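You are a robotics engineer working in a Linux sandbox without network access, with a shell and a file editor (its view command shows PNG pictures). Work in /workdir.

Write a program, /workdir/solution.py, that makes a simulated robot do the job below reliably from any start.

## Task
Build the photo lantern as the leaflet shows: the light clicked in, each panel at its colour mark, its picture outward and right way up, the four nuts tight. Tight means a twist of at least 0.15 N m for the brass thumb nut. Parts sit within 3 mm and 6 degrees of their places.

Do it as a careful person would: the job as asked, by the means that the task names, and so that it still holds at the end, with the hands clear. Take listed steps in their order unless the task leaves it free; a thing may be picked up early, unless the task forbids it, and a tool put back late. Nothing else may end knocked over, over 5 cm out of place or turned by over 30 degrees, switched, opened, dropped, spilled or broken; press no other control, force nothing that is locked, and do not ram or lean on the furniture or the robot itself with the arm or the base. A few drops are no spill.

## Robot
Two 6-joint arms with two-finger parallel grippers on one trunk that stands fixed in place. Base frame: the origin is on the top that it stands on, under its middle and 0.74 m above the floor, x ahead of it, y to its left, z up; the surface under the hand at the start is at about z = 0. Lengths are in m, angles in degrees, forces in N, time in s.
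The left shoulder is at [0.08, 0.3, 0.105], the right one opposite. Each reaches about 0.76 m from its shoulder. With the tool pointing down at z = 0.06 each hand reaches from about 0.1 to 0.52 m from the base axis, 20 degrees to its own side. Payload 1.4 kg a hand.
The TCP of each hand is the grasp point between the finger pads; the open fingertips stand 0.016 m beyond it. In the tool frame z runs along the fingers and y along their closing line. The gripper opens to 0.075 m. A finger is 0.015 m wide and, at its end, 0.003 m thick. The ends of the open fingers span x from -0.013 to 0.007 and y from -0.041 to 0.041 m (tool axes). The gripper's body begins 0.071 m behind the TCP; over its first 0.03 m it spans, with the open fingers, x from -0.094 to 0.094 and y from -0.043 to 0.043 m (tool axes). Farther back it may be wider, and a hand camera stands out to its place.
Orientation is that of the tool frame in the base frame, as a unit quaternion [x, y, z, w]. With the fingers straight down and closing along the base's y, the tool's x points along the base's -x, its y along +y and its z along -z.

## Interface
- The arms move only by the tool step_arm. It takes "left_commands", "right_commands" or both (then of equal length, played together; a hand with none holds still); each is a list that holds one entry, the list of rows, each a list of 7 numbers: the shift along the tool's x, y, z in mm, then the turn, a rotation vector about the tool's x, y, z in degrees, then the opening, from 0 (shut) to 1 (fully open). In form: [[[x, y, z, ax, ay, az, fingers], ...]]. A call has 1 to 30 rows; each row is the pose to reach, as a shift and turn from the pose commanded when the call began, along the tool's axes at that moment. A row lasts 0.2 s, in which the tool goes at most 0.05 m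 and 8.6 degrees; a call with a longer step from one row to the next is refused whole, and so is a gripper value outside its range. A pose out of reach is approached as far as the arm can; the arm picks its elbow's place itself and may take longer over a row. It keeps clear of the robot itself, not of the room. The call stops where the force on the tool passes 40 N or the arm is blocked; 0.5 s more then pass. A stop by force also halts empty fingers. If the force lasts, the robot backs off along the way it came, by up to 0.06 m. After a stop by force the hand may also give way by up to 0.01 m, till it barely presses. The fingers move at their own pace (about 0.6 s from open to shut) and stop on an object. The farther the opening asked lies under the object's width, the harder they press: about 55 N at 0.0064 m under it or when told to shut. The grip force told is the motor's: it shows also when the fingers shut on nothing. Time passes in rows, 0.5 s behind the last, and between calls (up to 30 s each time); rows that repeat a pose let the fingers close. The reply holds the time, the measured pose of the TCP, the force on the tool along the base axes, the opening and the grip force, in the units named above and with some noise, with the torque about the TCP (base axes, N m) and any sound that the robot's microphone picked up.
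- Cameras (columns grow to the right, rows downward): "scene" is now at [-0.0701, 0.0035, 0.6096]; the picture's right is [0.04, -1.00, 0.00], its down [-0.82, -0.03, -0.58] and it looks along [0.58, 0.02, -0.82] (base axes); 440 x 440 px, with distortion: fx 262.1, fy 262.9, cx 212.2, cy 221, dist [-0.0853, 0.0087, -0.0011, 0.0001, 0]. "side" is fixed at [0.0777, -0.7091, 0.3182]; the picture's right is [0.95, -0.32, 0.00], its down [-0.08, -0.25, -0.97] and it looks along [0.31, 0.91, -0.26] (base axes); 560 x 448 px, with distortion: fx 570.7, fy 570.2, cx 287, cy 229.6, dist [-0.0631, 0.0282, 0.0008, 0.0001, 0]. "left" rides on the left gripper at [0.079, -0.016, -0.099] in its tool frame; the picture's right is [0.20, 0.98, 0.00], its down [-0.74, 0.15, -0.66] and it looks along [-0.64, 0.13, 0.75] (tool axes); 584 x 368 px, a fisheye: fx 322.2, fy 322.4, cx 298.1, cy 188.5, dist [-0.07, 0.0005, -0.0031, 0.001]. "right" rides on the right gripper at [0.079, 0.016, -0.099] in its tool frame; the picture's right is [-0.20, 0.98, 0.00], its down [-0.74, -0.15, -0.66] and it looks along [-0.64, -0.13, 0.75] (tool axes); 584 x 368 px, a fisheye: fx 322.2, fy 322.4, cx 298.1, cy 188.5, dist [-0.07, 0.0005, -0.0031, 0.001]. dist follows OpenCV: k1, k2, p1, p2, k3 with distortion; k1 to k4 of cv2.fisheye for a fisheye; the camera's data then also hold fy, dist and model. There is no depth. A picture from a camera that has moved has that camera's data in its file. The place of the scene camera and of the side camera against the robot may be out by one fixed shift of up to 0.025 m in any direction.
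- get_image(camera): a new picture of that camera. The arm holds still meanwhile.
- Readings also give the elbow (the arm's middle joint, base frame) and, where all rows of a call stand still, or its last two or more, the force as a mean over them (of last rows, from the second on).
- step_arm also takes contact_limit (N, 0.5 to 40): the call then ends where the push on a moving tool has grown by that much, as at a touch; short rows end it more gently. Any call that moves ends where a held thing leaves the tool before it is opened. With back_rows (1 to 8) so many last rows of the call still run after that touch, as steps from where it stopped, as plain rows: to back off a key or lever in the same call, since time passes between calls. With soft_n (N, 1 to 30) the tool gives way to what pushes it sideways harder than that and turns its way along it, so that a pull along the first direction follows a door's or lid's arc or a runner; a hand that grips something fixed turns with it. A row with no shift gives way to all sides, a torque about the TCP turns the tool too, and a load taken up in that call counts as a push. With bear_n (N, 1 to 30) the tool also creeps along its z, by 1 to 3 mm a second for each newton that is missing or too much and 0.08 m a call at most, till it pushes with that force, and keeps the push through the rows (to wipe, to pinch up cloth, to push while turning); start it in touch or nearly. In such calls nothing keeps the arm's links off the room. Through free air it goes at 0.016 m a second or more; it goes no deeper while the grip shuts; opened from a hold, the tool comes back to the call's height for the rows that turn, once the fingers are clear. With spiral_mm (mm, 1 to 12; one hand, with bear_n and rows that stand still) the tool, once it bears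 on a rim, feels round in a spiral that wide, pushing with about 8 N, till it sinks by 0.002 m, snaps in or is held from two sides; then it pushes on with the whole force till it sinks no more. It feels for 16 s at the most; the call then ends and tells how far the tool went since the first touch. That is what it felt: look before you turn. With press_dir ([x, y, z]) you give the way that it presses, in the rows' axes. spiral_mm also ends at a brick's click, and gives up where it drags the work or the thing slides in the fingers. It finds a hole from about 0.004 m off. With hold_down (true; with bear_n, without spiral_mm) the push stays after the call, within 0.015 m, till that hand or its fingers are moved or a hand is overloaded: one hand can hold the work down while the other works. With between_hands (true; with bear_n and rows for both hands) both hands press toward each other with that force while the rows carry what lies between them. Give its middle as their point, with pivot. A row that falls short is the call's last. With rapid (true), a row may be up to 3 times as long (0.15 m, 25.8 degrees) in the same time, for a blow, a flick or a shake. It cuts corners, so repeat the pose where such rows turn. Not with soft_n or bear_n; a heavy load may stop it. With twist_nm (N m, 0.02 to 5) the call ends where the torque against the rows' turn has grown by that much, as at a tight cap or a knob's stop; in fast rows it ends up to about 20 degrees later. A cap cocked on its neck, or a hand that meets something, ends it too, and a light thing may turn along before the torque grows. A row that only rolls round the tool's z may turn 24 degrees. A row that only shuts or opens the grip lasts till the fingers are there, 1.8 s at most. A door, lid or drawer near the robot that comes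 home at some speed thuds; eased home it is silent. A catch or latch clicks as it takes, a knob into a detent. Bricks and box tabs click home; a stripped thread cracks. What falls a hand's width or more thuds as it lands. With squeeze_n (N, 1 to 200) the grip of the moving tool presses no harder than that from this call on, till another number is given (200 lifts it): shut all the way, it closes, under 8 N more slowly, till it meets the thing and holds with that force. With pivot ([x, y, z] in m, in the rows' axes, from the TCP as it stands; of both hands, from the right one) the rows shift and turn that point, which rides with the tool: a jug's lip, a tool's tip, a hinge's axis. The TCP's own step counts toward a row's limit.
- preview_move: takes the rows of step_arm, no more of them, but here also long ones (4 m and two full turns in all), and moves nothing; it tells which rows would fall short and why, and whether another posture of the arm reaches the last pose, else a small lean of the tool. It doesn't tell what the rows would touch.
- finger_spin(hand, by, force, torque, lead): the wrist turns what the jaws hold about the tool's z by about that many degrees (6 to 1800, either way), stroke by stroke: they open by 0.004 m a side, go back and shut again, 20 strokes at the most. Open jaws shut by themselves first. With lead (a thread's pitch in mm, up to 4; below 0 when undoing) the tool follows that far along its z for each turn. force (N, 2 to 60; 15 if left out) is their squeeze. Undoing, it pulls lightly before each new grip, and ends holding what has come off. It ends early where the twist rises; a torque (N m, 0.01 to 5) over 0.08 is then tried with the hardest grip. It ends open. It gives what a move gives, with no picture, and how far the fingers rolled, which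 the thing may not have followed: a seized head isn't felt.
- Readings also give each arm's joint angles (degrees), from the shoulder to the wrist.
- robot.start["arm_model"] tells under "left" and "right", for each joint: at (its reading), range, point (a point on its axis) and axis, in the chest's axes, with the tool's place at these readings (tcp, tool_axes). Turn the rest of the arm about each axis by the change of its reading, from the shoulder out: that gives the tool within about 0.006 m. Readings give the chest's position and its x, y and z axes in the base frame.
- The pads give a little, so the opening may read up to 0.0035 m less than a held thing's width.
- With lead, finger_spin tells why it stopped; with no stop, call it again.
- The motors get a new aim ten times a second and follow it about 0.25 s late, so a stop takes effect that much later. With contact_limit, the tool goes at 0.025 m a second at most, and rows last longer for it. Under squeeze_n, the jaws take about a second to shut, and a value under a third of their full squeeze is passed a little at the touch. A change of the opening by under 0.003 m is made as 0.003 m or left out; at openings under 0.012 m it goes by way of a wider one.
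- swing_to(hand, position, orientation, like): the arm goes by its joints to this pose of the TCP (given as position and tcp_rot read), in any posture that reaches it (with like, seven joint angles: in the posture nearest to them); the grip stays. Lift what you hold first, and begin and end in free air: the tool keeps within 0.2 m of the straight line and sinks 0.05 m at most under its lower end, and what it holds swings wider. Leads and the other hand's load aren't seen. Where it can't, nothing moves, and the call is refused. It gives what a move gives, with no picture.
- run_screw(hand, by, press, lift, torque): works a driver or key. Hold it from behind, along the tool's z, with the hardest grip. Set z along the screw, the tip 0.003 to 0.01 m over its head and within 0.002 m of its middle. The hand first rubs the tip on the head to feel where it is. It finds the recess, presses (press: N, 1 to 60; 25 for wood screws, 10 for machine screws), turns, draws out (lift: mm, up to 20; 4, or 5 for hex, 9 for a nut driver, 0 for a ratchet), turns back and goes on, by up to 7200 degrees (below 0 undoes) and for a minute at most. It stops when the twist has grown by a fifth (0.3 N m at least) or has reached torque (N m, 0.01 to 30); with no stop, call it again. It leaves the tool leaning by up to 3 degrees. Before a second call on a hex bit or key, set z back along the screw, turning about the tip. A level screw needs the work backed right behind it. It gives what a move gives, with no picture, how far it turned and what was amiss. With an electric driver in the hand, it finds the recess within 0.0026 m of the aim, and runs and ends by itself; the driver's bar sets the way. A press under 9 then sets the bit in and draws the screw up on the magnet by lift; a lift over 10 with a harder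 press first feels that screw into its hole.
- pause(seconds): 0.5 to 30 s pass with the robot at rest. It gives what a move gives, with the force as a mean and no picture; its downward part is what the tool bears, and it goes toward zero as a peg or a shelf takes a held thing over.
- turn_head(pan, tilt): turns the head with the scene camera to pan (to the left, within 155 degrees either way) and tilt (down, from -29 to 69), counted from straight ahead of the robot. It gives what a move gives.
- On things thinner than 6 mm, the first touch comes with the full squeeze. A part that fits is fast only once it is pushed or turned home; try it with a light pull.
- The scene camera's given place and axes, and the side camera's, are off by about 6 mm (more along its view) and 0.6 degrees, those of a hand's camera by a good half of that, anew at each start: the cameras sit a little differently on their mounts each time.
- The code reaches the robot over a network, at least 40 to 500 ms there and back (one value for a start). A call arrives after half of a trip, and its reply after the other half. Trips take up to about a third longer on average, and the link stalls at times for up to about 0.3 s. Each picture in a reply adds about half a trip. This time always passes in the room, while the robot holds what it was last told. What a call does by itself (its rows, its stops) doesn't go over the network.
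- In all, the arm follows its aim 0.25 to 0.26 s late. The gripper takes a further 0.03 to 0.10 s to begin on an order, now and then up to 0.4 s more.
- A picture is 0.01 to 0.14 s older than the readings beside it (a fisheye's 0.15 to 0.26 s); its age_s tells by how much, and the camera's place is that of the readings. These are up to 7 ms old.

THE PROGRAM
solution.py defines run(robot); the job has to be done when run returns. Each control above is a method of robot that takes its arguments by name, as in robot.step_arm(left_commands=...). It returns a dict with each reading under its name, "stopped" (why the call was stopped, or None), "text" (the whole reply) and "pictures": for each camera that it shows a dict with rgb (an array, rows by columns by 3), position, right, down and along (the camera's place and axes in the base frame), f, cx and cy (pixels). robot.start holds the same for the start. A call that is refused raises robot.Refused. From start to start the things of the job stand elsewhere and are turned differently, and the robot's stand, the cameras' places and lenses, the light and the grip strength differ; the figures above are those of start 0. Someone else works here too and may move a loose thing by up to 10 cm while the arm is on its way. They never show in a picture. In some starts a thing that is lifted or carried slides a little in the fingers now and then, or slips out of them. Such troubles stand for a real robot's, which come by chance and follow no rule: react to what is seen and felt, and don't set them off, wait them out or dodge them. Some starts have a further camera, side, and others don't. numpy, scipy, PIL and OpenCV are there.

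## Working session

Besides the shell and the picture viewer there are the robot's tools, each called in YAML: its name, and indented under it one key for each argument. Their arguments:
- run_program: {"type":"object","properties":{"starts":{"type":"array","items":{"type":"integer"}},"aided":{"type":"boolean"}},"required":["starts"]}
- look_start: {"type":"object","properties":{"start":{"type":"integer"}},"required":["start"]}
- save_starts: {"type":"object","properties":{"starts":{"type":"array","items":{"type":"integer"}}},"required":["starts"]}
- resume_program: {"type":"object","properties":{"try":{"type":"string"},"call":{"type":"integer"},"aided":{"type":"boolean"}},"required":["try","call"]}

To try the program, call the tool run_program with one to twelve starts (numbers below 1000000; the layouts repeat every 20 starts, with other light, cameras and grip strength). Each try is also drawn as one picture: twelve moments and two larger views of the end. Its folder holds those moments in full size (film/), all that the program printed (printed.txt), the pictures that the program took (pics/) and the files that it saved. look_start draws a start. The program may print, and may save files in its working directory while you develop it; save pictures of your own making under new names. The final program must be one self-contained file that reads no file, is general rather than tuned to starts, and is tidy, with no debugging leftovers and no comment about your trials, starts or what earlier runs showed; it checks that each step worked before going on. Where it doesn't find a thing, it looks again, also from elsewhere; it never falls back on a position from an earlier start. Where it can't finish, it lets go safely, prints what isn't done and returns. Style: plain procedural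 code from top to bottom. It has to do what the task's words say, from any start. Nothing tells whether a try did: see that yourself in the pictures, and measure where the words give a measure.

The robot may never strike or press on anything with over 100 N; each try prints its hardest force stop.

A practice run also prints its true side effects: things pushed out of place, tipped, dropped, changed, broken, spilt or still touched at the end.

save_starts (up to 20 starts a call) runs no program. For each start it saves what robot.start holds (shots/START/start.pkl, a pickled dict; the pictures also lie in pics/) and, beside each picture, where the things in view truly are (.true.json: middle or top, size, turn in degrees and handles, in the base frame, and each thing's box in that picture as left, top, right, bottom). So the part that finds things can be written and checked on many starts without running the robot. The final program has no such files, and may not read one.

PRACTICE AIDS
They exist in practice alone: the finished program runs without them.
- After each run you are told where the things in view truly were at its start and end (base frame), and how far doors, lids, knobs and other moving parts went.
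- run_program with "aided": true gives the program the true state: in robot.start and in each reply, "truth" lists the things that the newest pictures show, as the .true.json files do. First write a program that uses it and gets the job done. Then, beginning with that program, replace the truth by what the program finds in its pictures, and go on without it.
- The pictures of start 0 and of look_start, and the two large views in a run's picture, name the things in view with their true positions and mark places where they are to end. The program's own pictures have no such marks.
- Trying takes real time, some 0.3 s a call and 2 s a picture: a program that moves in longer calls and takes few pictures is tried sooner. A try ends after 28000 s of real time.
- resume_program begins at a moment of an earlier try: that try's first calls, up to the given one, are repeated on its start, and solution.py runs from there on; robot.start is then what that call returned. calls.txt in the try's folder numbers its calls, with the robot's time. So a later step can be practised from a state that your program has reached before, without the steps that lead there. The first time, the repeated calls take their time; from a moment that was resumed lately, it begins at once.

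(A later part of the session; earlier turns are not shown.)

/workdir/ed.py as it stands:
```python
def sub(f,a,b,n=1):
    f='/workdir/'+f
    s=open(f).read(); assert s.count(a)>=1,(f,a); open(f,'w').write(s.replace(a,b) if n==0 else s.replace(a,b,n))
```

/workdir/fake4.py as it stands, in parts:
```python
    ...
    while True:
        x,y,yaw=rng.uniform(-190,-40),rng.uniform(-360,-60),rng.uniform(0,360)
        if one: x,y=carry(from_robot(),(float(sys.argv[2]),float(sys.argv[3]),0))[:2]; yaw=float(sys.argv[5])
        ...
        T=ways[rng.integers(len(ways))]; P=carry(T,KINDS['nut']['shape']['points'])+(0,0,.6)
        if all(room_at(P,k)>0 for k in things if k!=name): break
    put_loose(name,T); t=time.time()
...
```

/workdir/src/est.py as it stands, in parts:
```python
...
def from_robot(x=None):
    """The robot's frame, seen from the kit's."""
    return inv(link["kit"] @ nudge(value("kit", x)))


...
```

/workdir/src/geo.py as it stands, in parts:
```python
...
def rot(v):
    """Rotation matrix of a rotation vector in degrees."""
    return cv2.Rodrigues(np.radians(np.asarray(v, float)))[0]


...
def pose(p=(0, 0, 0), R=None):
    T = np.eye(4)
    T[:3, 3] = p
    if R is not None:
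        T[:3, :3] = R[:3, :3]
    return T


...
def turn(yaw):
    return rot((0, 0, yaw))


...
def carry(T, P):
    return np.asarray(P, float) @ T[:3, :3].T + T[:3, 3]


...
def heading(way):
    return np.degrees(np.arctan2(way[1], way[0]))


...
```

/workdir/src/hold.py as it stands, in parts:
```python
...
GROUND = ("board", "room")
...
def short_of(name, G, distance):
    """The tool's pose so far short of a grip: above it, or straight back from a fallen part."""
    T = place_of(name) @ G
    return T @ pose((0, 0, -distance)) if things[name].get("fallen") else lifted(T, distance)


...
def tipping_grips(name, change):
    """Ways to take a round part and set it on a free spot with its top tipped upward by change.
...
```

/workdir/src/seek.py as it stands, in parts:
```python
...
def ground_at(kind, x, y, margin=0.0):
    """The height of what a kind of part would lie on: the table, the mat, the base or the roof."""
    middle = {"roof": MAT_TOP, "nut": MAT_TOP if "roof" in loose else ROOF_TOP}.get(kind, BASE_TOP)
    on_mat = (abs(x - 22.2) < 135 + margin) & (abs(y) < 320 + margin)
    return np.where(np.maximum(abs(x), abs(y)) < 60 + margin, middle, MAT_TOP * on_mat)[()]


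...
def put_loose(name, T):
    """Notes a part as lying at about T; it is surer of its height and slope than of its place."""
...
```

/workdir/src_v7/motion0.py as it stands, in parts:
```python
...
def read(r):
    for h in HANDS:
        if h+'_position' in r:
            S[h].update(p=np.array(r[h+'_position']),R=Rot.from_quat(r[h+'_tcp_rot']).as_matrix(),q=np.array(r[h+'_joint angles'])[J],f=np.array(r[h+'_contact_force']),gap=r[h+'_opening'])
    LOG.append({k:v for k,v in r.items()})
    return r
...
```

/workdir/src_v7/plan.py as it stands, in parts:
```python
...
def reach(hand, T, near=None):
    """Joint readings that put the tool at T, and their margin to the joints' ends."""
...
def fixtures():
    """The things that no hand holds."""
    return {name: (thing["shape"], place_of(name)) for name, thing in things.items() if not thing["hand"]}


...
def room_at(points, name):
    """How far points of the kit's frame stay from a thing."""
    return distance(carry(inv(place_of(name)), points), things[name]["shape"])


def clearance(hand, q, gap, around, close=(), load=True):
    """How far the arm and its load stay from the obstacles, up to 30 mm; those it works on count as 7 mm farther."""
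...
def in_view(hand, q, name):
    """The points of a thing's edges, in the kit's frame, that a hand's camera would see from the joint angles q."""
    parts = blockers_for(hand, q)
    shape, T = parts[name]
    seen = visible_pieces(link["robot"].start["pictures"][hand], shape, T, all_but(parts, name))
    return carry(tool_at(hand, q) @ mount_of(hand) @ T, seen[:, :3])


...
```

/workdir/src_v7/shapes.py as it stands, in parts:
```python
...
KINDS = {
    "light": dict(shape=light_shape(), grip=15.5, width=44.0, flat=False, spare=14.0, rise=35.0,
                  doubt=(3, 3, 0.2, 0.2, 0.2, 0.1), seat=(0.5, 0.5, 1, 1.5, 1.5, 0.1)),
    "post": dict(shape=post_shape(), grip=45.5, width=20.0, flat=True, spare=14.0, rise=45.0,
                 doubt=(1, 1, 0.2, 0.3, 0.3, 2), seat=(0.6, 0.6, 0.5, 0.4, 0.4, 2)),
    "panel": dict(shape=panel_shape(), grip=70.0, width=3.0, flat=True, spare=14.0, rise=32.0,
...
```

View /workdir/view/a.png

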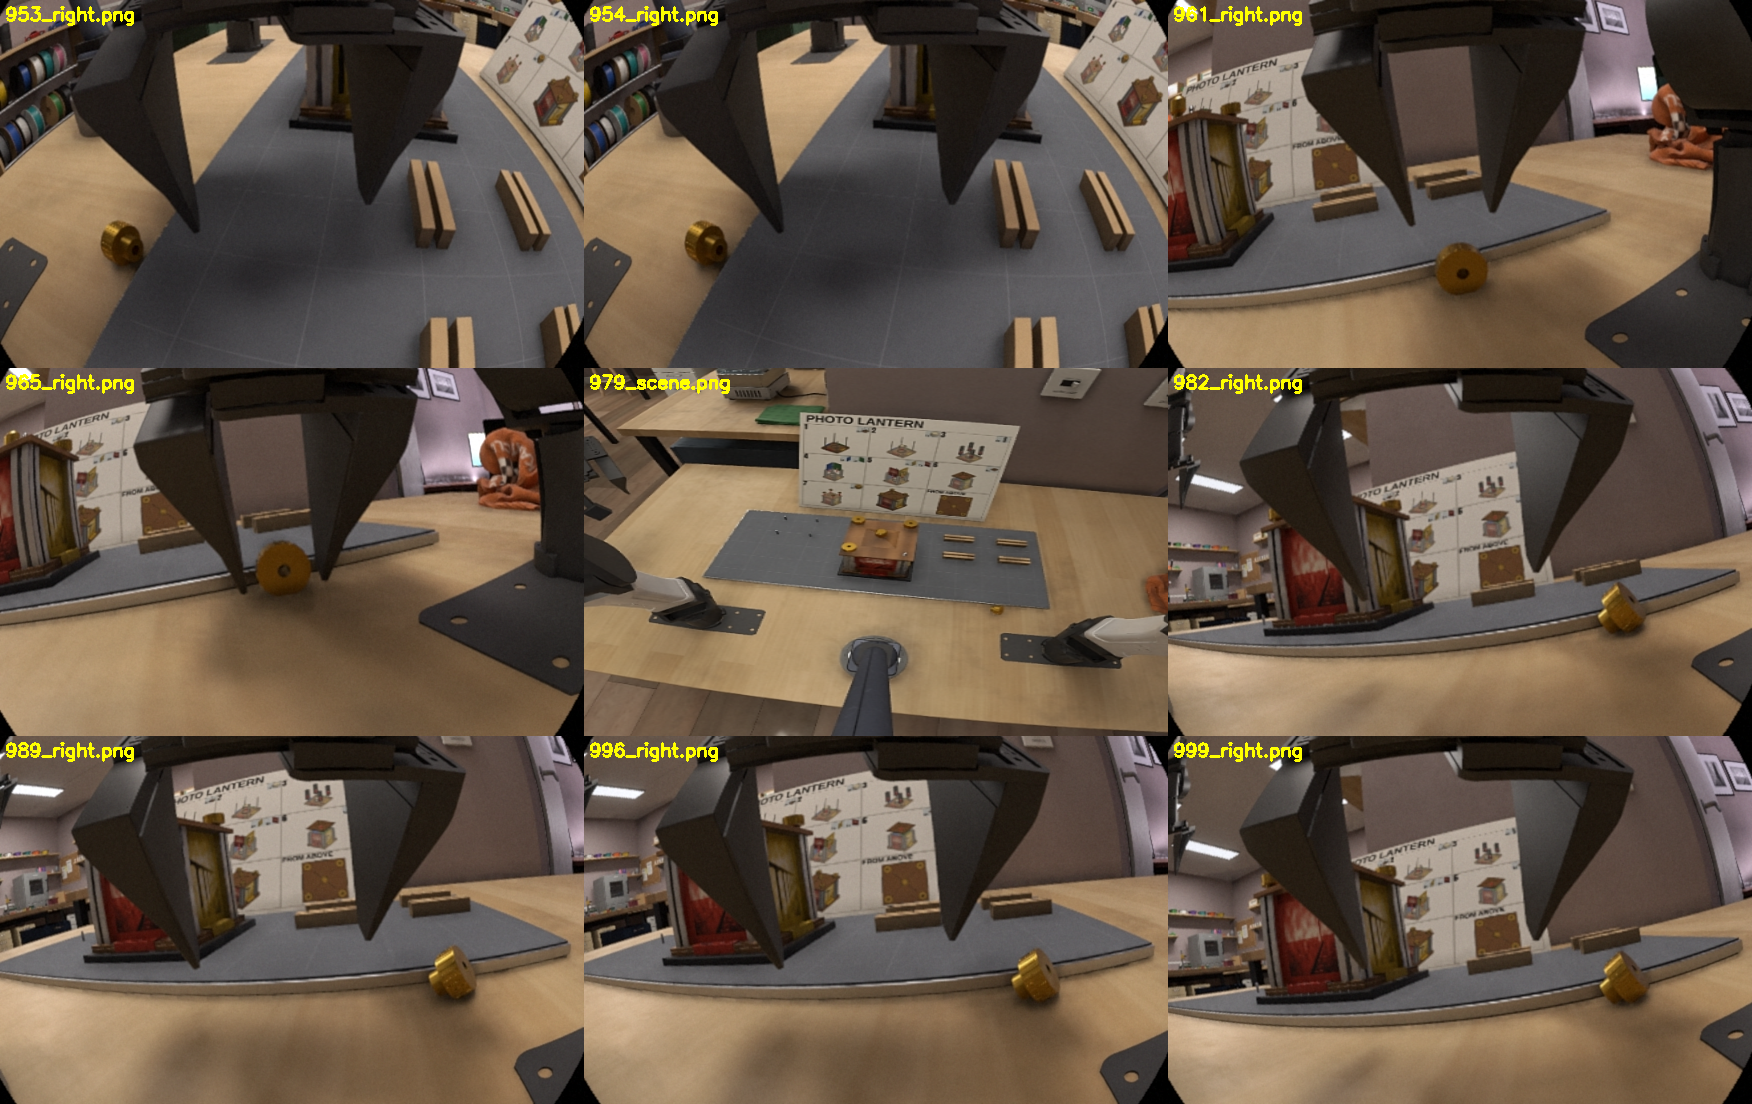

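```bash
cd /workdir && export OMP_NUM_THREADS=1; ls runs/029_start205/pics | sort -n | tail -4; cat > t88.py <<'E'
import sys
src=open('/workdir/fake4.py').read(); exec(src[:src.index("one=len")])
x,y=carry(from_robot(),(float(sys.argv[2]),float(sys.argv[3]),0))[:2]
for yaw in map(float,sys.argv[5:]):
  T=pose((x,y,10.9),turn(yaw)@rot((0,float(sys.argv[4]),0)))@pose((0,0,-10)); put_loose(name,T); start=T; around=fixtures(); kind=KINDS['nut']; print('YAW',yaw)
  for change in (46,0):
    seen=set()
    for hand,G,goal in tipping_grips(name,change):
        if (hand,G.tobytes()) in seen: continue
        seen.add((hand,G.tobytes())); S=[short_of(name,G,30*k) for k in (0,1)]; qs=[reach(hand,s) for s in S]
        if min(m for q,m in qs)<0: continue
        cl={k:min(clearance(hand,q,33,{k:around[k]},(name,*GROUND),False) for q,m in qs) for k in around}
        k=min(cl,key=cl.get); print(change,hand,S[0][:3,2],round(heading(np.cross(S[0][:3,1],(0,0,1)))),[round(m) for q,m in qs],k,round(cl[k],1),'self',round(clearance(hand,qs[0][0],33,{}),1),len(in_view(hand,qs[1][0],name)))
E
python3 t88.py 5 154 -193 52.5 -62
```

```text
996_right.json
996_right.png
999_right.json
999_right.png
YAW -62.0
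46 right [-0.08  0.15 -0.98] 118 [28, 25] board 2.5 self 30 48
46 right [ 0.05 -0.09 -0.99] -62 [18, 18] board 4.7 self 30 59
0 right [-0.18  0.33 -0.93] 118 [26, 23] board 3.2 self 30 46
0 right [-0.08  0.15 -0.98] 118 [28, 25] board 2.5 self 30 48
0 right [-0.25  0.47 -0.85] 118 [24, 20] board 4.0 self 30 46
0 right [-0.  0. -1.] 118 [30, 25] board 3.4 self 30 48
0 right [ 0.1  -0.18 -0.98] 118 [31, 23] board 4.1 self 30 48
0 right [-0.31  0.59 -0.74] 118 [8, 8] board 4.7 self 30 47
0 right [ 0.21 -0.39 -0.9 ] 118 [27, 19] board 5.2 self 30 52
0 right [ 0.08 -0.15 -0.98] -62 [12, 12] board 4.4 self 30 41
0 right [ 0. -0. -1.] -62 [25, 21] board 3.6 self 30 59
0 right [-0.1   0.18 -0.98] -62 [24, 23] board 4.3 self 30 59
0 right [-0.21  0.39 -0.9 ] -62 [24, 23] board 3.7 self 30 57
0 left [ 0.18 -0.33 -0.93] -62 [41, 35] board 5.6 self 30 61
0 left [ 0.25 -0.47 -0.85] -62 [59, 53] board 4.9 self 30 61
0 left [ 0.31 -0.59 -0.74] -62 [74, 71] robot 2.3 self 30 61
0 left [ 0.38 -0.71 -0.59] -62 [61, 64] robot 1.1 self 30 60
```

```bash
cd /workdir && cat sm.sh; for d in runs/0{17,18,19,20,21,24,25,26}_*; do [ -f $d/log.txt ] && echo "$(basename $d) cp=$(grep -c CHECKPOINT $d/log.txt) $(grep -E 'LOST|GAVE UP' $d/log.txt | sed -E 's/^\[([0-9]+)\]/\1/' | tr '\n' '|' | cut -c1-150)"; done | awk 'NF>2 || 1' | grep -v "cp=[0-9] $" | head -90
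```

```text
#!/bin/bash
# sm.sh NNN : troubles of each try of a batch
for d in $(ls -d runs/$1_* | sort -V); do echo "== ${d#runs/} $(grep CHECKP $d/log.txt | tail -1 | awk '{print $3,$1,$5,$7,$8}') $(grep -c "] FINISHED" $d/log.txt)"; grep -E "FAILED|LOST|heard: (th|cr)|MOVED" $d/log.txt | sed -E "s/ +/ /g; s/TEXT //; s/; the commanded.*//; s/stopped in row//g" | cut -c1-${W:-100} | awk '{k=$0; sub(/^\[[0-9]+\]/,"",k); if(k!=p)print; p=k}' | head -${N:-9}; done
017_start0 cp=13 
017_start15 cp=14 
017_start4 cp=19 
017_start5 cp=10 
019_start1 cp=17 
019_start10 cp=19 
019_start13 cp=5 168 LOST post 3|
019_start16 cp=19 
019_start18 cp=19 
019_start2 cp=19 
019_start3 cp=17 
019_start7 cp=17 
019_start8 cp=10 
019_start9 cp=10 
021_start11 cp=19 
021_start14 cp=17 
021_start17 cp=19 
021_start19 cp=19 
021_start21 cp=19 
021_start23 cp=6 225 LOST panel 0|254 GAVE UP no way was found to hold the panel 0|
021_start25 cp=19 
021_start26 cp=1 355 GAVE UP the light didn't go in|
021_start27 cp=19 669 LOST nut 3|699 LOST nut 3|
021_start28 cp=19 
021_start29 cp=19 
021_start32 cp=19 
024_start100 cp=15 805 LOST nut 3|
024_start101 cp=14 738 GAVE UP the right arm was stopped: out of reach|
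024_start102 cp=15 
024_start103 cp=15 
024_start104 cp=15 
024_start105 cp=15 
024_start106 cp=15 644 LOST nut 2|
024_start107 cp=15 
024_start108 cp=15 
024_start109 cp=15 
024_start110 cp=15 
024_start111 cp=15 
026_start112 cp=6 381 GAVE UP a pose is out of the right arm's reach|
026_start113 cp=3 150 LOST post 2|
026_start114 cp=15 
026_start115 cp=15 
026_start116 cp=15 
026_start117 cp=15 
026_start118 cp=15 
026_start119 cp=15 
026_start120 cp=15 
026_start121 cp=15 
026_start123 cp=15 
026_start125 cp=6 263 LOST panel 0|
```

```bash
cd /workdir && cat src/exp22.py ds.sh; ls runs | sed 's/_.*//' | uniq -c | tail -9 | tr '\n' ' '; ./ds.sh 023 | cut -c1-170 | head -70
```

```text
# drop tests
import sys
_follow=follow
def follow(hand, path, jaws=None):
    load=load_of(hand); rng=DBG['rng']
    if load and len(path)>6 and sys._getframe(1).f_code.co_name=='travel' and sys._getframe(2).f_code.co_name in('bring','fit_light') and kind_of(load[0]) in DBG['drops'] and load[0] not in DBG.setdefault('dropped',[]):
        DBG['dropped'].append(load[0]); k=int(rng.uniform(.0,.9)*len(path))+1
        _follow(hand,path[:k],jaws); log('DROP',load[0],six(place_of(load[0])))
        set_jaws(hand,things[load[0]]['width']+6); set_jaws(hand,things[load[0]]['width']+6); set_jaws(hand,0)
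        raise Failed('dropped')
    _follow(hand,path,jaws)
_insist=insist
def insist(name,goal,fit):
    try: _insist(name,goal,fit); log('RESULT',name,'ok')
    except Failed as e:
        log('RESULT',name,'failed',e); stand_down(); things.pop(name,None)
        if name not in NUTS and 'post' not in DBG['drops'] and kind_of(name) not in DBG['drops'] or name=='roof': raise
_main=main
def main(robot):
    h=int(robot.start['pictures']['scene']['rgb'].sum())%9973
    DBG['rng']=np.random.default_rng(h); DBG['drops']=MODES[h%len(MODES)]; log('MODE',DBG['drops']); _main(robot)
MODES=[('post',)]
def dev_steps(steps): return steps[1:9] if 'panel' in DBG['drops'] else steps if 'nut' in DBG['drops'] else steps[:5]
#!/bin/bash
# ds.sh NNN : digest of drop tests
for d in $(ls -d runs/$1_* | sort -V); do echo "== ${d#runs/}"; grep -E "FAILED|RESULT|DROP|orient|hand over|bad gap|Error|\] grip |inspect" $d/log.txt | awk '/DROP/{on=1} on||/FAILED|failed|Error/{print} /RESULT/{on=0}' | sed -E "s/(\.[0-9]{2})[0-9]+/\1/g; s/ +/ /g; s/fingers.*//; s/; the commanded.*//; s/stopped in row.*hand\): //; s/DROP (\w+).*/DROP \1/; s/(hand over \w+ \S+).*/\1/; s/^\S+ inspect \w+ (. )?[0-9]+ \[(\S+).*/i\2/; s/.*FAILED dropped//; s/(the )?(panel|post|nut) [0-9] ?//g; s/grip /g/; s/FAILED/F/; s/(RESULT failed).*/\1/" | grep . | cut -c1-70 | tr '\n' '|' | sed -E 's/(RESULT [^|]*)\|/\1\n/g; s/\[([0-9]+)\] /\1 /g'; echo; done
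     13 021       6 022       8 023      12 024       4 025      12 026       1 027      12 028      12 029 == 023_start3
44 DROP light|i0.59|i0.55|i0.76]|61 glight 1.0 left |97 RESULT light ok
109 DROP post|i0.68| try: _insist(name,goal,fit); log('RESULT',name,'ok')|TypeError: can't multiply sequence by non-int of type 'numpy.bool'|
== 023_start7
47 DROP light|i0.]|i0.]|i0.]|i0.]|i0.]|i0.|i0.|i0.|i0.|i0.]|i0.]|i0.|i0.|i0.]|i0.]|i0.]|i0.]|i0.]|i0.]|i0.]|149 F the light wasn't found|i0.|i0.|i0.]|i0.]|i0.|i0.|i0.|i0.
504 DROP post|i0.72|509 g1.0 left |540 RESULT ok
552 DROP post|i0.8| try: _insist(name,goal,fit); log('RESULT',name,'ok')|TypeError: can't multiply sequence by non-int of type 'numpy.bool'|
== 023_start9
46 DROP light|i0.77|51 glight 1.0 left |86 RESULT light ok
98 DROP post|i0.|i0.|i0.79|121 g0.39 left |150 RESULT ok
162 DROP post|i0.83| try: _insist(name,goal,fit); log('RESULT',name,'ok')|TypeError: can't multiply sequence by non-int of type 'numpy.bool'|
== 023_start12
40 DROP light|i0.6|i0.59|i0.69]|59 glight 1.0 left |94 RESULT light ok
106 DROP post|i0.54|i0.89|125 g1.0 left |154 RESULT ok
166 DROP post|i0.58|i0.88| try: _insist(name,goal,fit); log('RESULT',name,'ok')|TypeError: can't multiply sequence by non-int of type 'numpy.bool'|
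== 023_start15
52 DROP light|i0.]|i0.]|i0.]|i0.]|i0.]|i0.]|i0.]|i0.]|i0.]|119 F the light wasn't found|i0.]|i0.]|i0.]|i0.]|i0.]|i0.]|i0.]|i0.|i0.|182 F the light wasn't found|i0.]|i0.]|
382 DROP post|i0.81|387 g1.0 left |425 RESULT ok
437 DROP post|i0.81| try: _insist(name,goal,fit); log('RESULT',name,'ok')|TypeError: can't multiply sequence by non-int of type 'numpy.bool'|
== 023_start16
45 DROP light|i0.64]|53 glight 0.77 right |93 RESULT light ok
105 DROP post|i0.75|121 g0.32 left |159 RESULT ok
171 DROP post|i0.86| try: _insist(name,goal,fit); log('RESULT',name,'ok')|TypeError: can't multiply sequence by non-int of type 'numpy.bool'|
== 023_start18
46 DROP light|i0.]|i0.]|i0.]|i0.]|i0.]|i0.]|i0.]|i0.]|i0.]|i0.]|i0.]|i0.]|i0.]|i0.|i0.|139 F the light wasn't found|i0.]|i0.]|i0.]|i0.]|i0.]|i0.]|i0.]|i0.]|i0.]|i0.]|i0.]
499 DROP post|i0.53|i0.65| try: _insist(name,goal,fit); log('RESULT',name,'ok')|TypeError: can't multiply sequence by non-int of type 'numpy.bool'|
== 023_start19
41 DROP light|i0.]|i0.]|i0.]|i0.67]|74 glight 1.0 left |76 F the light wasn't where it had been|i0.52|i0.55|i0.5]|i0.]|i0.]|i0.67]|114 glight 0.85 left |116 F the light w
198 DROP post|i0.66| try: _insist(name,goal,fit); log('RESULT',name,'ok')|TypeError: can't multiply sequence by non-int of type 'numpy.bool'|
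```

```bash
cd /workdir && cat src/seek.py src/fallen.py
```

```text
# ---------------------------------------------------------------- finding the loose parts

# The parts that have no known place, as the pins and the stands are for the posts and the panels.
loose = []
# For each panel, the looks of its picture as it stood in its stand.
faces = {}
CELL, MAP_HEIGHT = 2.0, 16.0
MAP = np.stack(np.meshgrid(np.arange(-260, 240, CELL), np.arange(-470, 471, CELL), indexing="ij"), -1)


def table_map(pic, T):
    """A picture with the kit at T in its camera, redrawn as a map of the table: red, green and blue."""
    image = sample(pic["rgb"], project(pic, carry(T, np.dstack([MAP, np.full(MAP.shape[:2], MAP_HEIGHT)]))))
    return cv2.split(image.astype(np.float32) + 6)


def shifted(image, x, y):
    return sample(image, np.indices(image.shape).transpose(1, 2, 0)[..., ::-1] + np.array([y, x]) / CELL)


def blob_score(image, radius, around):
    """How far round spots stand out from nearly all their surroundings."""
    outside = np.sort([shifted(cv2.GaussianBlur(image, (0, 0), 1.2), x, y) for x, y in ring(0, 0, around, 10)], 0)
    return cv2.GaussianBlur(image, (0, 0), radius / CELL / 2) - outside[-3]


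def nut_score(red, green, blue):
    brass = (green - blue) / (green + blue) * np.clip((red / green - 1) * 8, 0, 1) * np.clip(green / red * 5 - 2, 0, 1)
    return blob_score(brass, 9, 20) / 0.16, 0 * red


def light_score(red, green, blue):
    white = np.log(np.minimum(green, blue))
    return blob_score(np.maximum(white, np.median(white[90:200, 80:390])), 17, 33) / 0.3, 0 * red


def roof_score(red, green, blue):
    """How well a brown square, at its best turn, stands out along its rim."""
    brown = cv2.GaussianBlur(np.minimum((red - green) / (red + green), (green - blue) / (green + blue)), (0, 0), 1)
    scores = []
    for yaw in range(0, 90, 5):
        rim = [(R @ (54, y), R @ (66, y)) for R in (turn(yaw + k * 90)[:2, :2] for k in range(4)) for y in (-45, 0, 45)]
        total = sum(np.clip((shifted(brown, *a) - shifted(brown, *b)) / 0.05, -0.5, 1) for a, b in rim)
        scores.append(cv2.GaussianBlur(total / 7, (0, 0), 1.5))
    return np.max(scores, 0), np.argmax(scores, 0) * 5.0


# For each kind of loose part: its score, the height of what is seen of it, and its least distance to another.
LOOKS = {"roof": (roof_score, 6, 90), "light": (light_score, 19, 40), "nut": (nut_score, 13, 21)}
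# The other ways in which the round parts can rest: their slope, and the height of their middle.
RESTS = {"light": ((180, 14), (90, 22), (45, 22)), "nut": ((180, 7), (90, 11.4), (52.5, 10.9))}


def ground_at(kind, x, y, margin=0.0):
    """The height of what a kind of part would lie on: the table, the mat, the base or the roof."""
    middle = {"roof": MAT_TOP, "nut": MAT_TOP if "roof" in loose else ROOF_TOP}.get(kind, BASE_TOP)
    on_mat = (abs(x - 22.2) < 135 + margin) & (abs(y) < 320 + margin)
    return np.where(np.maximum(abs(x), abs(y)) < 60 + margin, middle, MAT_TOP * on_mat)[()]


def ways_to_lie(kind, x, y, yaw):
    """The poses in which a part seen at x, y can rest, the usual one first."""
    lies = [pose(R=turn(yaw))]
    if kind in RESTS:
        lies += [pose((0, 0, height), turn(way) @ rot((0, slope, 0))) @ pose((0, 0, -10))
                 for slope, height in RESTS[kind] for way in range(0, 360 if slope < 180 else 1, 30)]
    levels = dict.fromkeys(ground_at(kind, x, y, margin) for margin in ((20,) if kind == "roof" else (0, 8, -8)))
    return [pose((x, y, z)) @ lie for lie in lies for z in levels]


def put_loose(name, T):
    """Notes a part as lying at about T; it is surer of its height and slope than of its place."""
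    kind = kind_of(name)
    shape = KINDS[kind]["shape"]
    middle = shape["centre"] if KINDS[kind]["flat"] else (0, 0, 5 if kind == "roof" else 10)
    x, y, _ = carry(T, middle)
    uneven = ground_at(kind, x, y, shape["radius"] / 2) != ground_at(kind, x, y, -shape["radius"] / 2)
    leaning = KINDS[kind]["flat"] and tilt_of(T) > 25 and np.abs(T[2, :3]).max() < 0.99999
    slope = 4 if uneven or leaning else 0.4
    spin = 3 if kind in ("roof", "post", "panel") else 10 if abs(T[2, 2]) < 0.8 else 0.1
    put(name, T, along_axes(T, (4, 4, slope / 2, slope, slope, spin)), None, shape, middle)


def known_in(T):
    return {name: (thing["shape"], T @ place_of(name)) for name, thing in things.items() if name not in BOUNDS}


def spots_in(pic, T, kind):
    """The places (x, y, turn, score) at which a kind of part seems to lie, the likeliest first."""
    score_of, height, apart = LOOKS[kind]
    score, yaw = score_of(*table_map(pic, T))
    known, eye = known_in(T), inv(T)[:3, 3]
    twins = [part for name, part in known.items() if kind_of(name) == kind]
    spots = []
    while score.max() > 1 and len(spots) < 8:
        cell = np.unravel_index(score.argmax(), score.shape)
        way = (*MAP[cell], MAP_HEIGHT) - eye
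        for level in (ROOF_TOP, BASE_TOP, MAT_TOP, 0):
            point = eye + way * (level + height - eye[2]) / way[2]
            if ground_at(kind, *point[:2], 3) >= level:
                break
        around = carry(T, np.c_[ring(*point[:2], height / 2, 8), np.full(8, point[2])])
        shown = in_picture(pic, project(pic, around))
        shown &= ~hidden(around, all_but(known), margin=1) & ~hidden(around * 2, twins, margin=3)
        if shown.sum() > 3 and room_at(point[None], "room") > 0 and room_at(point[None], "robot") > -20:
            spots.append(np.r_[point[:2], yaw[cell], score[cell]])
        score[np.linalg.norm(MAP - MAP[cell], axis=2) < apart] = 0
    log("   spots", kind, np.array(spots[:5])[:, [0, 1, 3]].round(1).tolist() if spots else "")  #DBG
    return spots


def overview():
    """Swings both arms aside and takes a picture with the head's camera; gives it with the kit's pose in it."""
    for hand in HANDS:
        rest(hand, 40)
    pic = dict(link["robot"].get_image(camera="scene")["pictures"]["scene"])
    return pic, align_scene(pic)


def survey(name):
    """Notes where the head's camera shows the loose parts.

    Gives the picture, the kit's pose in it, and the likely spots for the named part."""
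    pic, T = overview()
    names = [part for part in dict.fromkeys([name, *loose]) if kind_of(part) in LOOKS]
    for part in names:
        things.pop(part, None)
    spots = {}
    for kind in LOOKS:
        sought = [part for part in names if kind_of(part) == kind]
        spots[kind] = spots_in(pic, T, kind) if sought else []
        for part, spot in zip(sought, spots[kind]):
            put_loose(part, ways_to_lie(kind, *spot[:3])[0])
    return pic, T, spots.get(kind_of(name))


def inspect(name, poses, least=0.55):
    """Looks closely whether a part lies in one of these poses, and notes the first unless another fits clearly better.

    No other part may be taken for it."""
    put_loose(name, poses[0])
    shape = things[name]["shape"]
    target = carry(poses[0], shape["centre"])
    for hand in nearest_hands(target):
        rest(other(hand))
        if not go_and_watch(hand, target, [name], (), np.array([135, 165, 205, 255, 315]) + shape["radius"]):
            continue
        pic = look(hand)
        sight([pic], "board")
        blockers = all_but(blockers_for(hand), name)
        shares = []
        DBG["mute"] = True  #DBG
        for T in poses:
            put_loose(name, T)
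            shares.append(match([(pic, blockers)], name)[0])
        DBG["mute"] = False  #DBG
        best = 0 if shares[0] > max(shares) - (0.04 if tried else 0.08) else np.argmax(shares)
        log("   inspect", name, best, shares[0], np.sort(shares)[::-1][:4])  #DBG
        put_loose(name, poses[best])
        if max(shares) > least and sight([pic], name, doubt_of(name, (2, 2, 3, 8, 8, 1))):
            middle = carry(place_of(name), [shape["centre"]])
            return all(room_at(middle, part) > 0 for part in things if part not in (name, *loose, *BOUNDS))
        put_loose(name, poses[0])
    return False


def view_from(hand, target, aside=0.0):
    """A picture of the table round target from a hand's camera, with the kit's pose in it; None if out of reach."""
    rest(other(hand))
    for lean, away in ((12, 270), (25, 290), (40, 310), (55, 330)):
        try:
            travel(hand, view_pose(hand, target, facing(bearing(hand, target) + aside, lean), away), OPEN)
        except Failed:
            continue
        pic = look(hand)
        sight([pic], "board")
        return pic, inv(tool(hand) @ mount_of(hand))


def find_loose(name):
    """Finds the light, the roof or a nut with the head's camera, or else with the hands' from all round."""
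    kind, looked_at = kind_of(name), []
    for target in (None, None, None, (-60, -170), (-60, 170), (70, -130), (70, 130), (-30, -330), (-30, 330),
                   (-140, 0), (0, 0), None):
        if target is None:
            spots = survey(name)[2]
        else:
            things.pop(name, None)
            view = view_from(nearest_hands(target)[0], np.array([*target, MAT_TOP]))
            spots = spots_in(*view, kind) if view else []
        spots = [spot for spot in spots if all(np.hypot(*(spot - each)[:2]) > 10 for each in looked_at)]
        for spot in spots[:2 if target else 1]:
            looked_at.append(spot)
            for part in loose:
                if kind_of(part) == kind and part in things and np.hypot(*(place_of(part)[:2, 3] - spot[:2])) < 12:
                    del things[part]
            if inspect(name, ways_to_lie(kind, *spot[:3])):
                return True
    return False


def face_in(pic, T, blockers):
    """The pixels of a grid on the picture of a panel at T in the camera, and which of them are in view."""
    points = carry(T, [(1.5, y, z) for z in np.arange(6, 83, 2) for y in np.arange(-32, 33, 2)])
    uv = project(pic, points)
    faced = inv(T)[0, 3] > 0.3 * np.linalg.norm(T[:3, 3])
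    return uv[None], in_picture(pic, uv) & ~hidden(points, blockers, margin=2, skip=3) & faced


def pattern_of(pic, uv):
    """The detail of a panel's picture, without the shading across it."""
    light = np.log(sample(colours(pic), uv)[0, :, 0] + 0.01).reshape(39, 33)
    return (cv2.GaussianBlur(light, (0, 0), 0.8) - cv2.GaussianBlur(light, (0, 0), 5)).ravel()


def read_panels():
    """Looks at the panels in their stands, tells them apart by colour, and keeps how each picture looks upright."""
    counts = np.zeros((len(PANELS), len(SIDES)))
    for n, target in enumerate([(60, -152, 60), (60, -260, 60), None, (60, -206, 90)]):
        view = overview() if target is None else view_from("right", np.array(target))
        if view:
            pic, T = view
            masks = colour_masks(pic)
            for k, name in enumerate(PANELS):
                if target and sight([pic], name):
                    T = inv(tool("right") @ mount_of("right"))
                parts = blockers_for("right") if target else known_in(T)
                uv, shown = face_in(pic, parts[name][1], all_but(parts, name))
                counts[k] += [sample(masks[colour], uv)[0, shown].sum() for colour in SIDES]
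                faces.setdefault(name, []).append((pattern_of(pic, uv), shown))
        shares = counts / (counts.sum(1, keepdims=True) + 50)
        log("panel colours", shares.ravel(), [f[-1][1].mean().round(2) for f in faces.values()])  #DBG
        colours_found = linear_sum_assignment(-shares)[1]
        if n and np.sort(shares[range(len(PANELS)), colours_found])[1] > 0.55:
            return {list(SIDES)[k]: name for k, name in zip(colours_found, PANELS)}
    raise Failed("the panels' colours couldn't be told apart")


# ---------------------------------------------------------------- finding a fallen post or panel

def changes(pic, before):
    """How surely each pixel of the head camera's picture differs from an earlier one, from 0 to 1."""
    now, then = (cv2.GaussianBlur(np.sqrt(each["rgb"].astype(np.float32)), (0, 0), 0.7) for each in (pic, before))
    step = np.linalg.norm(now - then, axis=2)
    sure = np.clip(step / (2 * np.median(step) + 0.2) - 1, 0, 1)
    return cv2.GaussianBlur(cv2.morphologyEx(sure, cv2.MORPH_CLOSE, np.ones((3, 3))), (0, 0), 1)


def covered(pic, parts):
    """The pixels of a picture that these (shape, pose in the camera) parts cover."""
    rows, columns = pic["rgb"].shape[:2]
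    pixels = np.stack(np.meshgrid(np.arange(0.5, columns, 2), np.arange(0.5, rows, 2)), -1)
    mask = hidden(rays(pic, pixels) * 2000, parts, margin=2.5).reshape(pixels.shape[:2])
    return cv2.resize(mask.astype(np.float32), (columns, rows))


def carried(poses, points):
    """The places of some points of a body in each of many poses."""
    poses = poses.astype(np.float32)
    return points.astype(np.float32) @ poses[:, :3, :3].transpose(0, 2, 1) + poses[:, None, :3, 3]


def pixels_of(pic, T, poses, points):
    return project(pic, carried(T @ poses, points))


def at_pixels(images, uv, *index):
    column, row = np.moveaxis(np.clip(uv + 0.5, 0, np.array(images.shape[:-3:-1]) - 1).astype(int), -1, 0)
    return images[(*index, row, column)]


def edge_score(pic, T, free, shape, poses, blur):
    """How well the edges on the faces that a body turns to the camera match a picture, in each of many poses."""
    E = shape["edges"][:: len(shape["edges"]) // 130 + 1]
    outward = unit(np.cross(E[:, 3:6], E[:, 6:9]))
    outward *= np.sign(((E[:, :3] - shape["centre"]) * outward).sum(1))[:, None]
    ways = unit(np.linalg.inv(T @ poses)[:, :3, 3] - shape["centre"])
    uv = pixels_of(pic, T, poses, E[:, :3])
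    along = pixels_of(pic, T, poses, E[:, :3] + E[:, 3:6]) - uv
    way = np.round(np.arctan2(-along[..., 0], along[..., 1]) * 8 / np.pi).astype(int) % 8
    found = at_pixels(edge_maps(pic, blur) * free, uv, way) * blur ** 0.7
    dark = E[:, 9] < 0
    light = cv2.GaussianBlur(np.log(colours(pic)[..., 0] + 0.01), (0, 0), blur * 0.6)
    outside, inside = (at_pixels(light, pixels_of(pic, T, poses, E[dark, :3] + E[dark, 6:9] * k)) for k in (-3, 2.3))
    found[:, dark] = np.tanh((outside - inside) * 2 * blur) * 0.5 * at_pixels(free, uv[:, dark])
    weight = np.maximum(ways @ outward.T, 0) * np.linalg.norm(along, axis=2)
    return (found * weight).sum(1) / weight.sum(1)


def stirred(poses, centre, shift, spin, chance):
    """Poses, each moved and turned about its centre by chance."""
    moves = np.tile(np.eye(4), (len(poses), 1, 1))
    sizes = chance.uniform(0.3, 1.3, (len(poses), 1))
    moves[:, :3, :3] = Rotation.from_rotvec(chance.normal(0, spin, (len(poses), 3)) * sizes, degrees=True).as_matrix()
    moves[:, :3, 3] = centre - moves[:, :3, :3] @ centre + chance.normal(0, shift, (len(poses), 3)) * sizes
    return poses @ moves


def best_apart(poses, scores, shape, apart, n):
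    """The n best poses of a box, of which no two have all their corners within so many mm."""
    order = np.argsort(-scores)[:1500]
    corners = np.array([(*corner, z) for corner in rect(0, 0, 1, 1) for z in (0, 1)]) * shape["points"].max(0)
    corners = carried(poses[order], corners)
    kept = []
    while len(order) and len(kept) < n:
        kept.append(order[0])
        far = np.linalg.norm(corners[:, :, None] - corners[0], axis=3).min(2).max(1) > apart
        order, corners = order[far], corners[far]
    return poses[kept]


def fallen_poses(kind, gate, ways, views):
    """The poses that fit all views' edges best, for a part on some rays of the first view and within its gate."""
    shape, chance, n = KINDS[kind]["shape"], np.random.default_rng(0), 40000
    pic, T, _ = views[0]
    centre, eye = shape["centre"], inv(T)[:3, 3]
    inner = centre + chance.uniform(-0.95, 0.95, (40, 3)) * (shape["points"].max(0) - centre)
    outer = shape["points"][:: len(shape["points"]) // 40 + 1]

    def misfit(poses):
        x, y, z = carried(poses, outer).T
        gap = (z - ground_at(kind, x, y, -3)).min(0)
        outside = 0.85 - at_pixels(gate, pixels_of(pic, T, poses, inner)).mean(1)
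        return 0.5 * np.maximum(outside, 0) + 0.02 * np.maximum(-gap - 1.5, 0) + 0.002 * np.maximum(gap, 0)

    slopes = np.where(chance.random(n) < 0.7, np.abs(chance.normal(0, 16, n)), chance.uniform(0, 95, n))
    angles = np.c_[chance.uniform(0, 360, n), 90 - slopes, chance.uniform(0, 360, n)]
    poses = np.tile(np.eye(4), (n, 1, 1))
    poses[:, :3, :3] = Rotation.from_euler("ZYZ" if kind == "post" else "ZYX", angles, degrees=True).as_matrix()
    heights = chance.choice([0, 10, 10, 10, 18, 25, 32], n) - carried(poses, outer - centre)[..., 2].min(1)
    ways = ways[chance.integers(len(ways), size=n)]
    poses[:, :3, 3] = eye + ways * ((heights - eye[2]) / ways[:, 2])[:, None] - poses[:, :3, :3] @ centre
    best = poses = poses[np.argsort(misfit(poses))[:8000]]
    for blur, shift, spin, keep in ((3, 5, 7, 120), (3, 4, 7, 80), (2, 3, 5, 60), (1.5, 2, 4, 40), (1, 1.5, 3, 30),
                                    (1, 3, 0, 12)):
        scores = sum(edge_score(*view, shape, poses, blur) for view in views) / len(views) - misfit(poses)
        best = best_apart(poses, scores, shape, 2 + shift, keep)
        poses = np.vstack([best, stirred(np.repeat(best, 5000 // keep, 0), centre, shift, spin, chance)])
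    log("   fallen", len(views), scores.max().round(2), carry(best[0], centre), round(tilt_of(best[0])))  #DBG
    return best


def settled(name, T):
    """The pose in which a post or a panel lies flat on the ground, if T is close to that, and else T."""
    shape = KINDS[kind_of(name)]["shape"]
    k = np.abs(T[2, :2]).argmax()
    x, y, _ = carry(T, shape["centre"])
    R = swing(T[:3, k] * np.sign(T[2, k]), (0, 0, 1)) @ T[:3, :3]
    flat = resting(name, R, np.array([x, y, ground_at(kind_of(name), x, y)]))
    core = shape["points"] * (0, name in PANELS, 1)
    return flat if np.abs(carry(flat, core) - carry(T, core))[:, 2].max() < 6 else T


def find_fallen(name):
    """Finds a post or a panel by what has changed since its step began, as the head's camera shows it."""
    kind = kind_of(name)
    shape = KINDS[kind]["shape"]
    things.pop(name, None)
    pic, T, _ = survey(name)
    before, start = link["before"]

    def view_of(pic, T):
        parts = blockers_for(pic["hand"]) if "hand" in pic else known_in(T)
        return pic, T, 1 - covered(pic, all_but(parts, "board", "base"))

    scene, old_place = view_of(pic, T), covered(pic, [(shape, T @ start)])
    changed = np.minimum(changes(pic, before), 1 - old_place)
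    gate = np.maximum(changed, 0.65 * np.maximum(old_place, 1 - scene[2]))
    rows, columns = np.nonzero(gate > 0.6)
    ways, eye = rays(pic, np.c_[columns, rows]) @ T[:3, :3], inv(T)[:3, 3]
    spots = eye + ways * (30 - eye[2]) / ways[:, 2:]
    unexplained = (changed[rows, columns] > 0.8) & (np.abs(spots[:, 0] + 30) < 230) & (np.abs(spots[:, 1]) < 420)
    for _ in range(4):
        if unexplained.sum() > 15:
            target = carry(fallen_poses(kind, gate, ways[unexplained], [scene])[0], shape["centre"])
        else:
            target = carry(start, shape["centre"])
        off = np.linalg.norm(spots - target, axis=1)
        things.pop(name, None)
        views = [scene]
        for hand, aside in [(hand, aside) for aside in (0, 45, -45) for hand in nearest_hands(target)]:
            view = view_from(hand, target, aside) if len(views) < 4 else None
            views += [view_of(*view)] if view else []
        poses = [settled(name, guess) for guess in fallen_poses(kind, gate, ways[off < off.min() + 65], views)]
        if inspect(name, [*poses, start], 0.6):
            return True
        if unexplained.sum() <= 15:
            break
        unexplained &= off > off.min() + 50
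    return False


def locate(name, again):
    """Finds a part that isn't where it belongs: where it last was, or else anywhere."""
    stayed = again and name in things
    if stayed and things[name].get("fallen"):
        stayed = inspect(name, [settled(name, place_of(name))], 0.7)
    elif stayed:
        stayed = inspect(name, [lifted(place_of(name), height) for height in (0, 4, 8, 13)], 0.7)
    if not stayed and not (find_loose if kind_of(name) in LOOKS else find_fallen)(name):
        things.pop(name, None)
        raise Failed("the %s wasn't found" % name)
    if kind_of(name) not in LOOKS:
        elsewhere = not stayed and np.abs(difference(place_of(name), link["before"][1])).max() > 20
        things[name]["fallen"] = things[name].get("fallen") or elsewhere or tilt_of(place_of(name)) > 12
```

```bash
cd /workdir && ./ds.sh 025 | cut -c1-200 | head -30; python3 - <<'E'
from ed import sub
sub('fake4.py',"x,y,yaw=rng.uniform(-190,-40),rng.uniform(-360,-60),rng.uniform(0,360)","x,y,yaw=rng.uniform(-190,100),rng.uniform(-360,100),rng.uniform(0,360)")
sub('fake4.py',"if all(room_at(P,k)>0 for k in things if k!=name): break","if all(room_at(P,k)>0 for k in things if k!=name) and T[2,3]<60 and abs(T[2,3]-ground_at('nut',x,y))<20 and (n%3==0 or min(room_at(P+(0,0,4),k) for k in things if k!=name)<2.5): break")
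E
export OMP_NUM_THREADS=1; (timeout 550 python3 fake4.py 5 36 > /tmp/a5.txt 2>&1 &  timeout 550 python3 fake4.py 8 36 > /tmp/a8.txt 2>&1; wait); cat /tmp/a5.txt /tmp/a8.txt | grep -c OK;  cat /tmp/a5.txt /tmp/a8.txt | grep -E "FAILED|'0\.[234]|Error" | cut -c1-150
```

```text
== 025_start1

== 025_start3

== 025_start5

== 025_start13

58
5 [ 332. -143.   21.] 90 -90 FAILED no way was found to hold the nut 3 [] 0s
5 [310. -79.  20.] 52 180 FAILED no way was found to hold the nut 3 [] 1s
5 [ 158. -160.   11.] 90 -120 OK ['0.32r', '1.0r', '1.0r'] 10s
5 [ 112. -226.   11.] 90 -150 FAILED no way was found to hold the nut 3 [] 0s
5 [205. -43.  20.] 52 90 OK ['0.28r', '1.0r', '1.0r'] 9s
5 [159.  19.  10.] 52 90 OK ['0.38r', '1.0r', '1.0r'] 8s
5 [348. 110.  21.] 90 0 FAILED no way was found to hold the nut 3 [] 0s
5 [360.   5.  20.] 52 60 FAILED no way was found to hold the nut 3 [] 1s
5 [ 381. -302.   10.] 52 0 OK ['0.38r', '1.0r', '1.0r'] 7s
5 [155.  31.  11.] 90 -30 OK ['0.40r', '1.0l', '1.0l'] 10s
5 [361.  81.  20.] 52 -60 FAILED no way was found to hold the nut 3 [] 1s
5 [359.  52.  20.] 52 0 FAILED no way was found to hold the nut 3 [] 1s
5 [202.  14.  20.] 52 90 FAILED no way was found to hold the nut 3 [] 0s
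5 [159.  11.  11.] 90 0 FAILED no way was found to hold the nut 3 [] 0s
5 [ 355. -141.   20.] 52 60 OK ['0.29r', '1.0r', '1.0r'] 6s
5 [291. -50.  20.] 52 0 FAILED no way was found to hold the nut 3 [] 1s
5 [ 356. -242.   21.] 90 -90 FAILED no way was found to hold the nut 3 [] 0s
8 [403. -78.  20.] 52 120 OK ['0.47r', '1.0r', '1.0r'] 4s
8 [252.  99.  21.] 90 -30 FAILED no way was found to hold the nut 3 [] 0s
8 [254. 142.  21.] 90 -90 FAILED no way was found to hold the nut 3 [] 0s
8 [ 385. -101.   21.] 90 -120 OK ['0.49l', '1.0l', '1.0l'] 7s
8 [ 209. -184.   11.] 90 90 OK ['0.37r', '1.0l', '1.0l'] 5s
8 [209.  73.  11.] 90 120 OK ['0.44r', '1.0l', '1.0l'] 10s
8 [405. -36.  20.] 52 -30 OK ['0.47r', '1.0r', '1.0r'] 4s
8 [ 205. -188.   11.] 90 60 OK ['0.37r', '1.0r', '1.0r'] 4s
8 [229.  84.  21.] 90 30 FAILED the left arm found no free way ['1.0l'] 19s
8 [209. 141.  10.] 52 -120 OK ['0.43l', '1.0l', '1.0l'] 5s
8 [207. 179.  10.] 52 -90 OK ['0.38l', '1.0l', '1.0l'] 7s
8 [205.   8.  11.] 90 60 OK ['0.44l', '1.0l', '1.0l'] 9s
8 [ 207. -142.   11.] 90 90 OK ['0.37r', '1.0l', '1.0l'] 5s
8 [309. 158.  21.] 90 60 OK ['0.3l', '1.0l', '1.0l'] 6s
8 [ 207. -176.   10.] 52 60 OK ['0.38r', '1.0r', '1.0r'] 4s
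```

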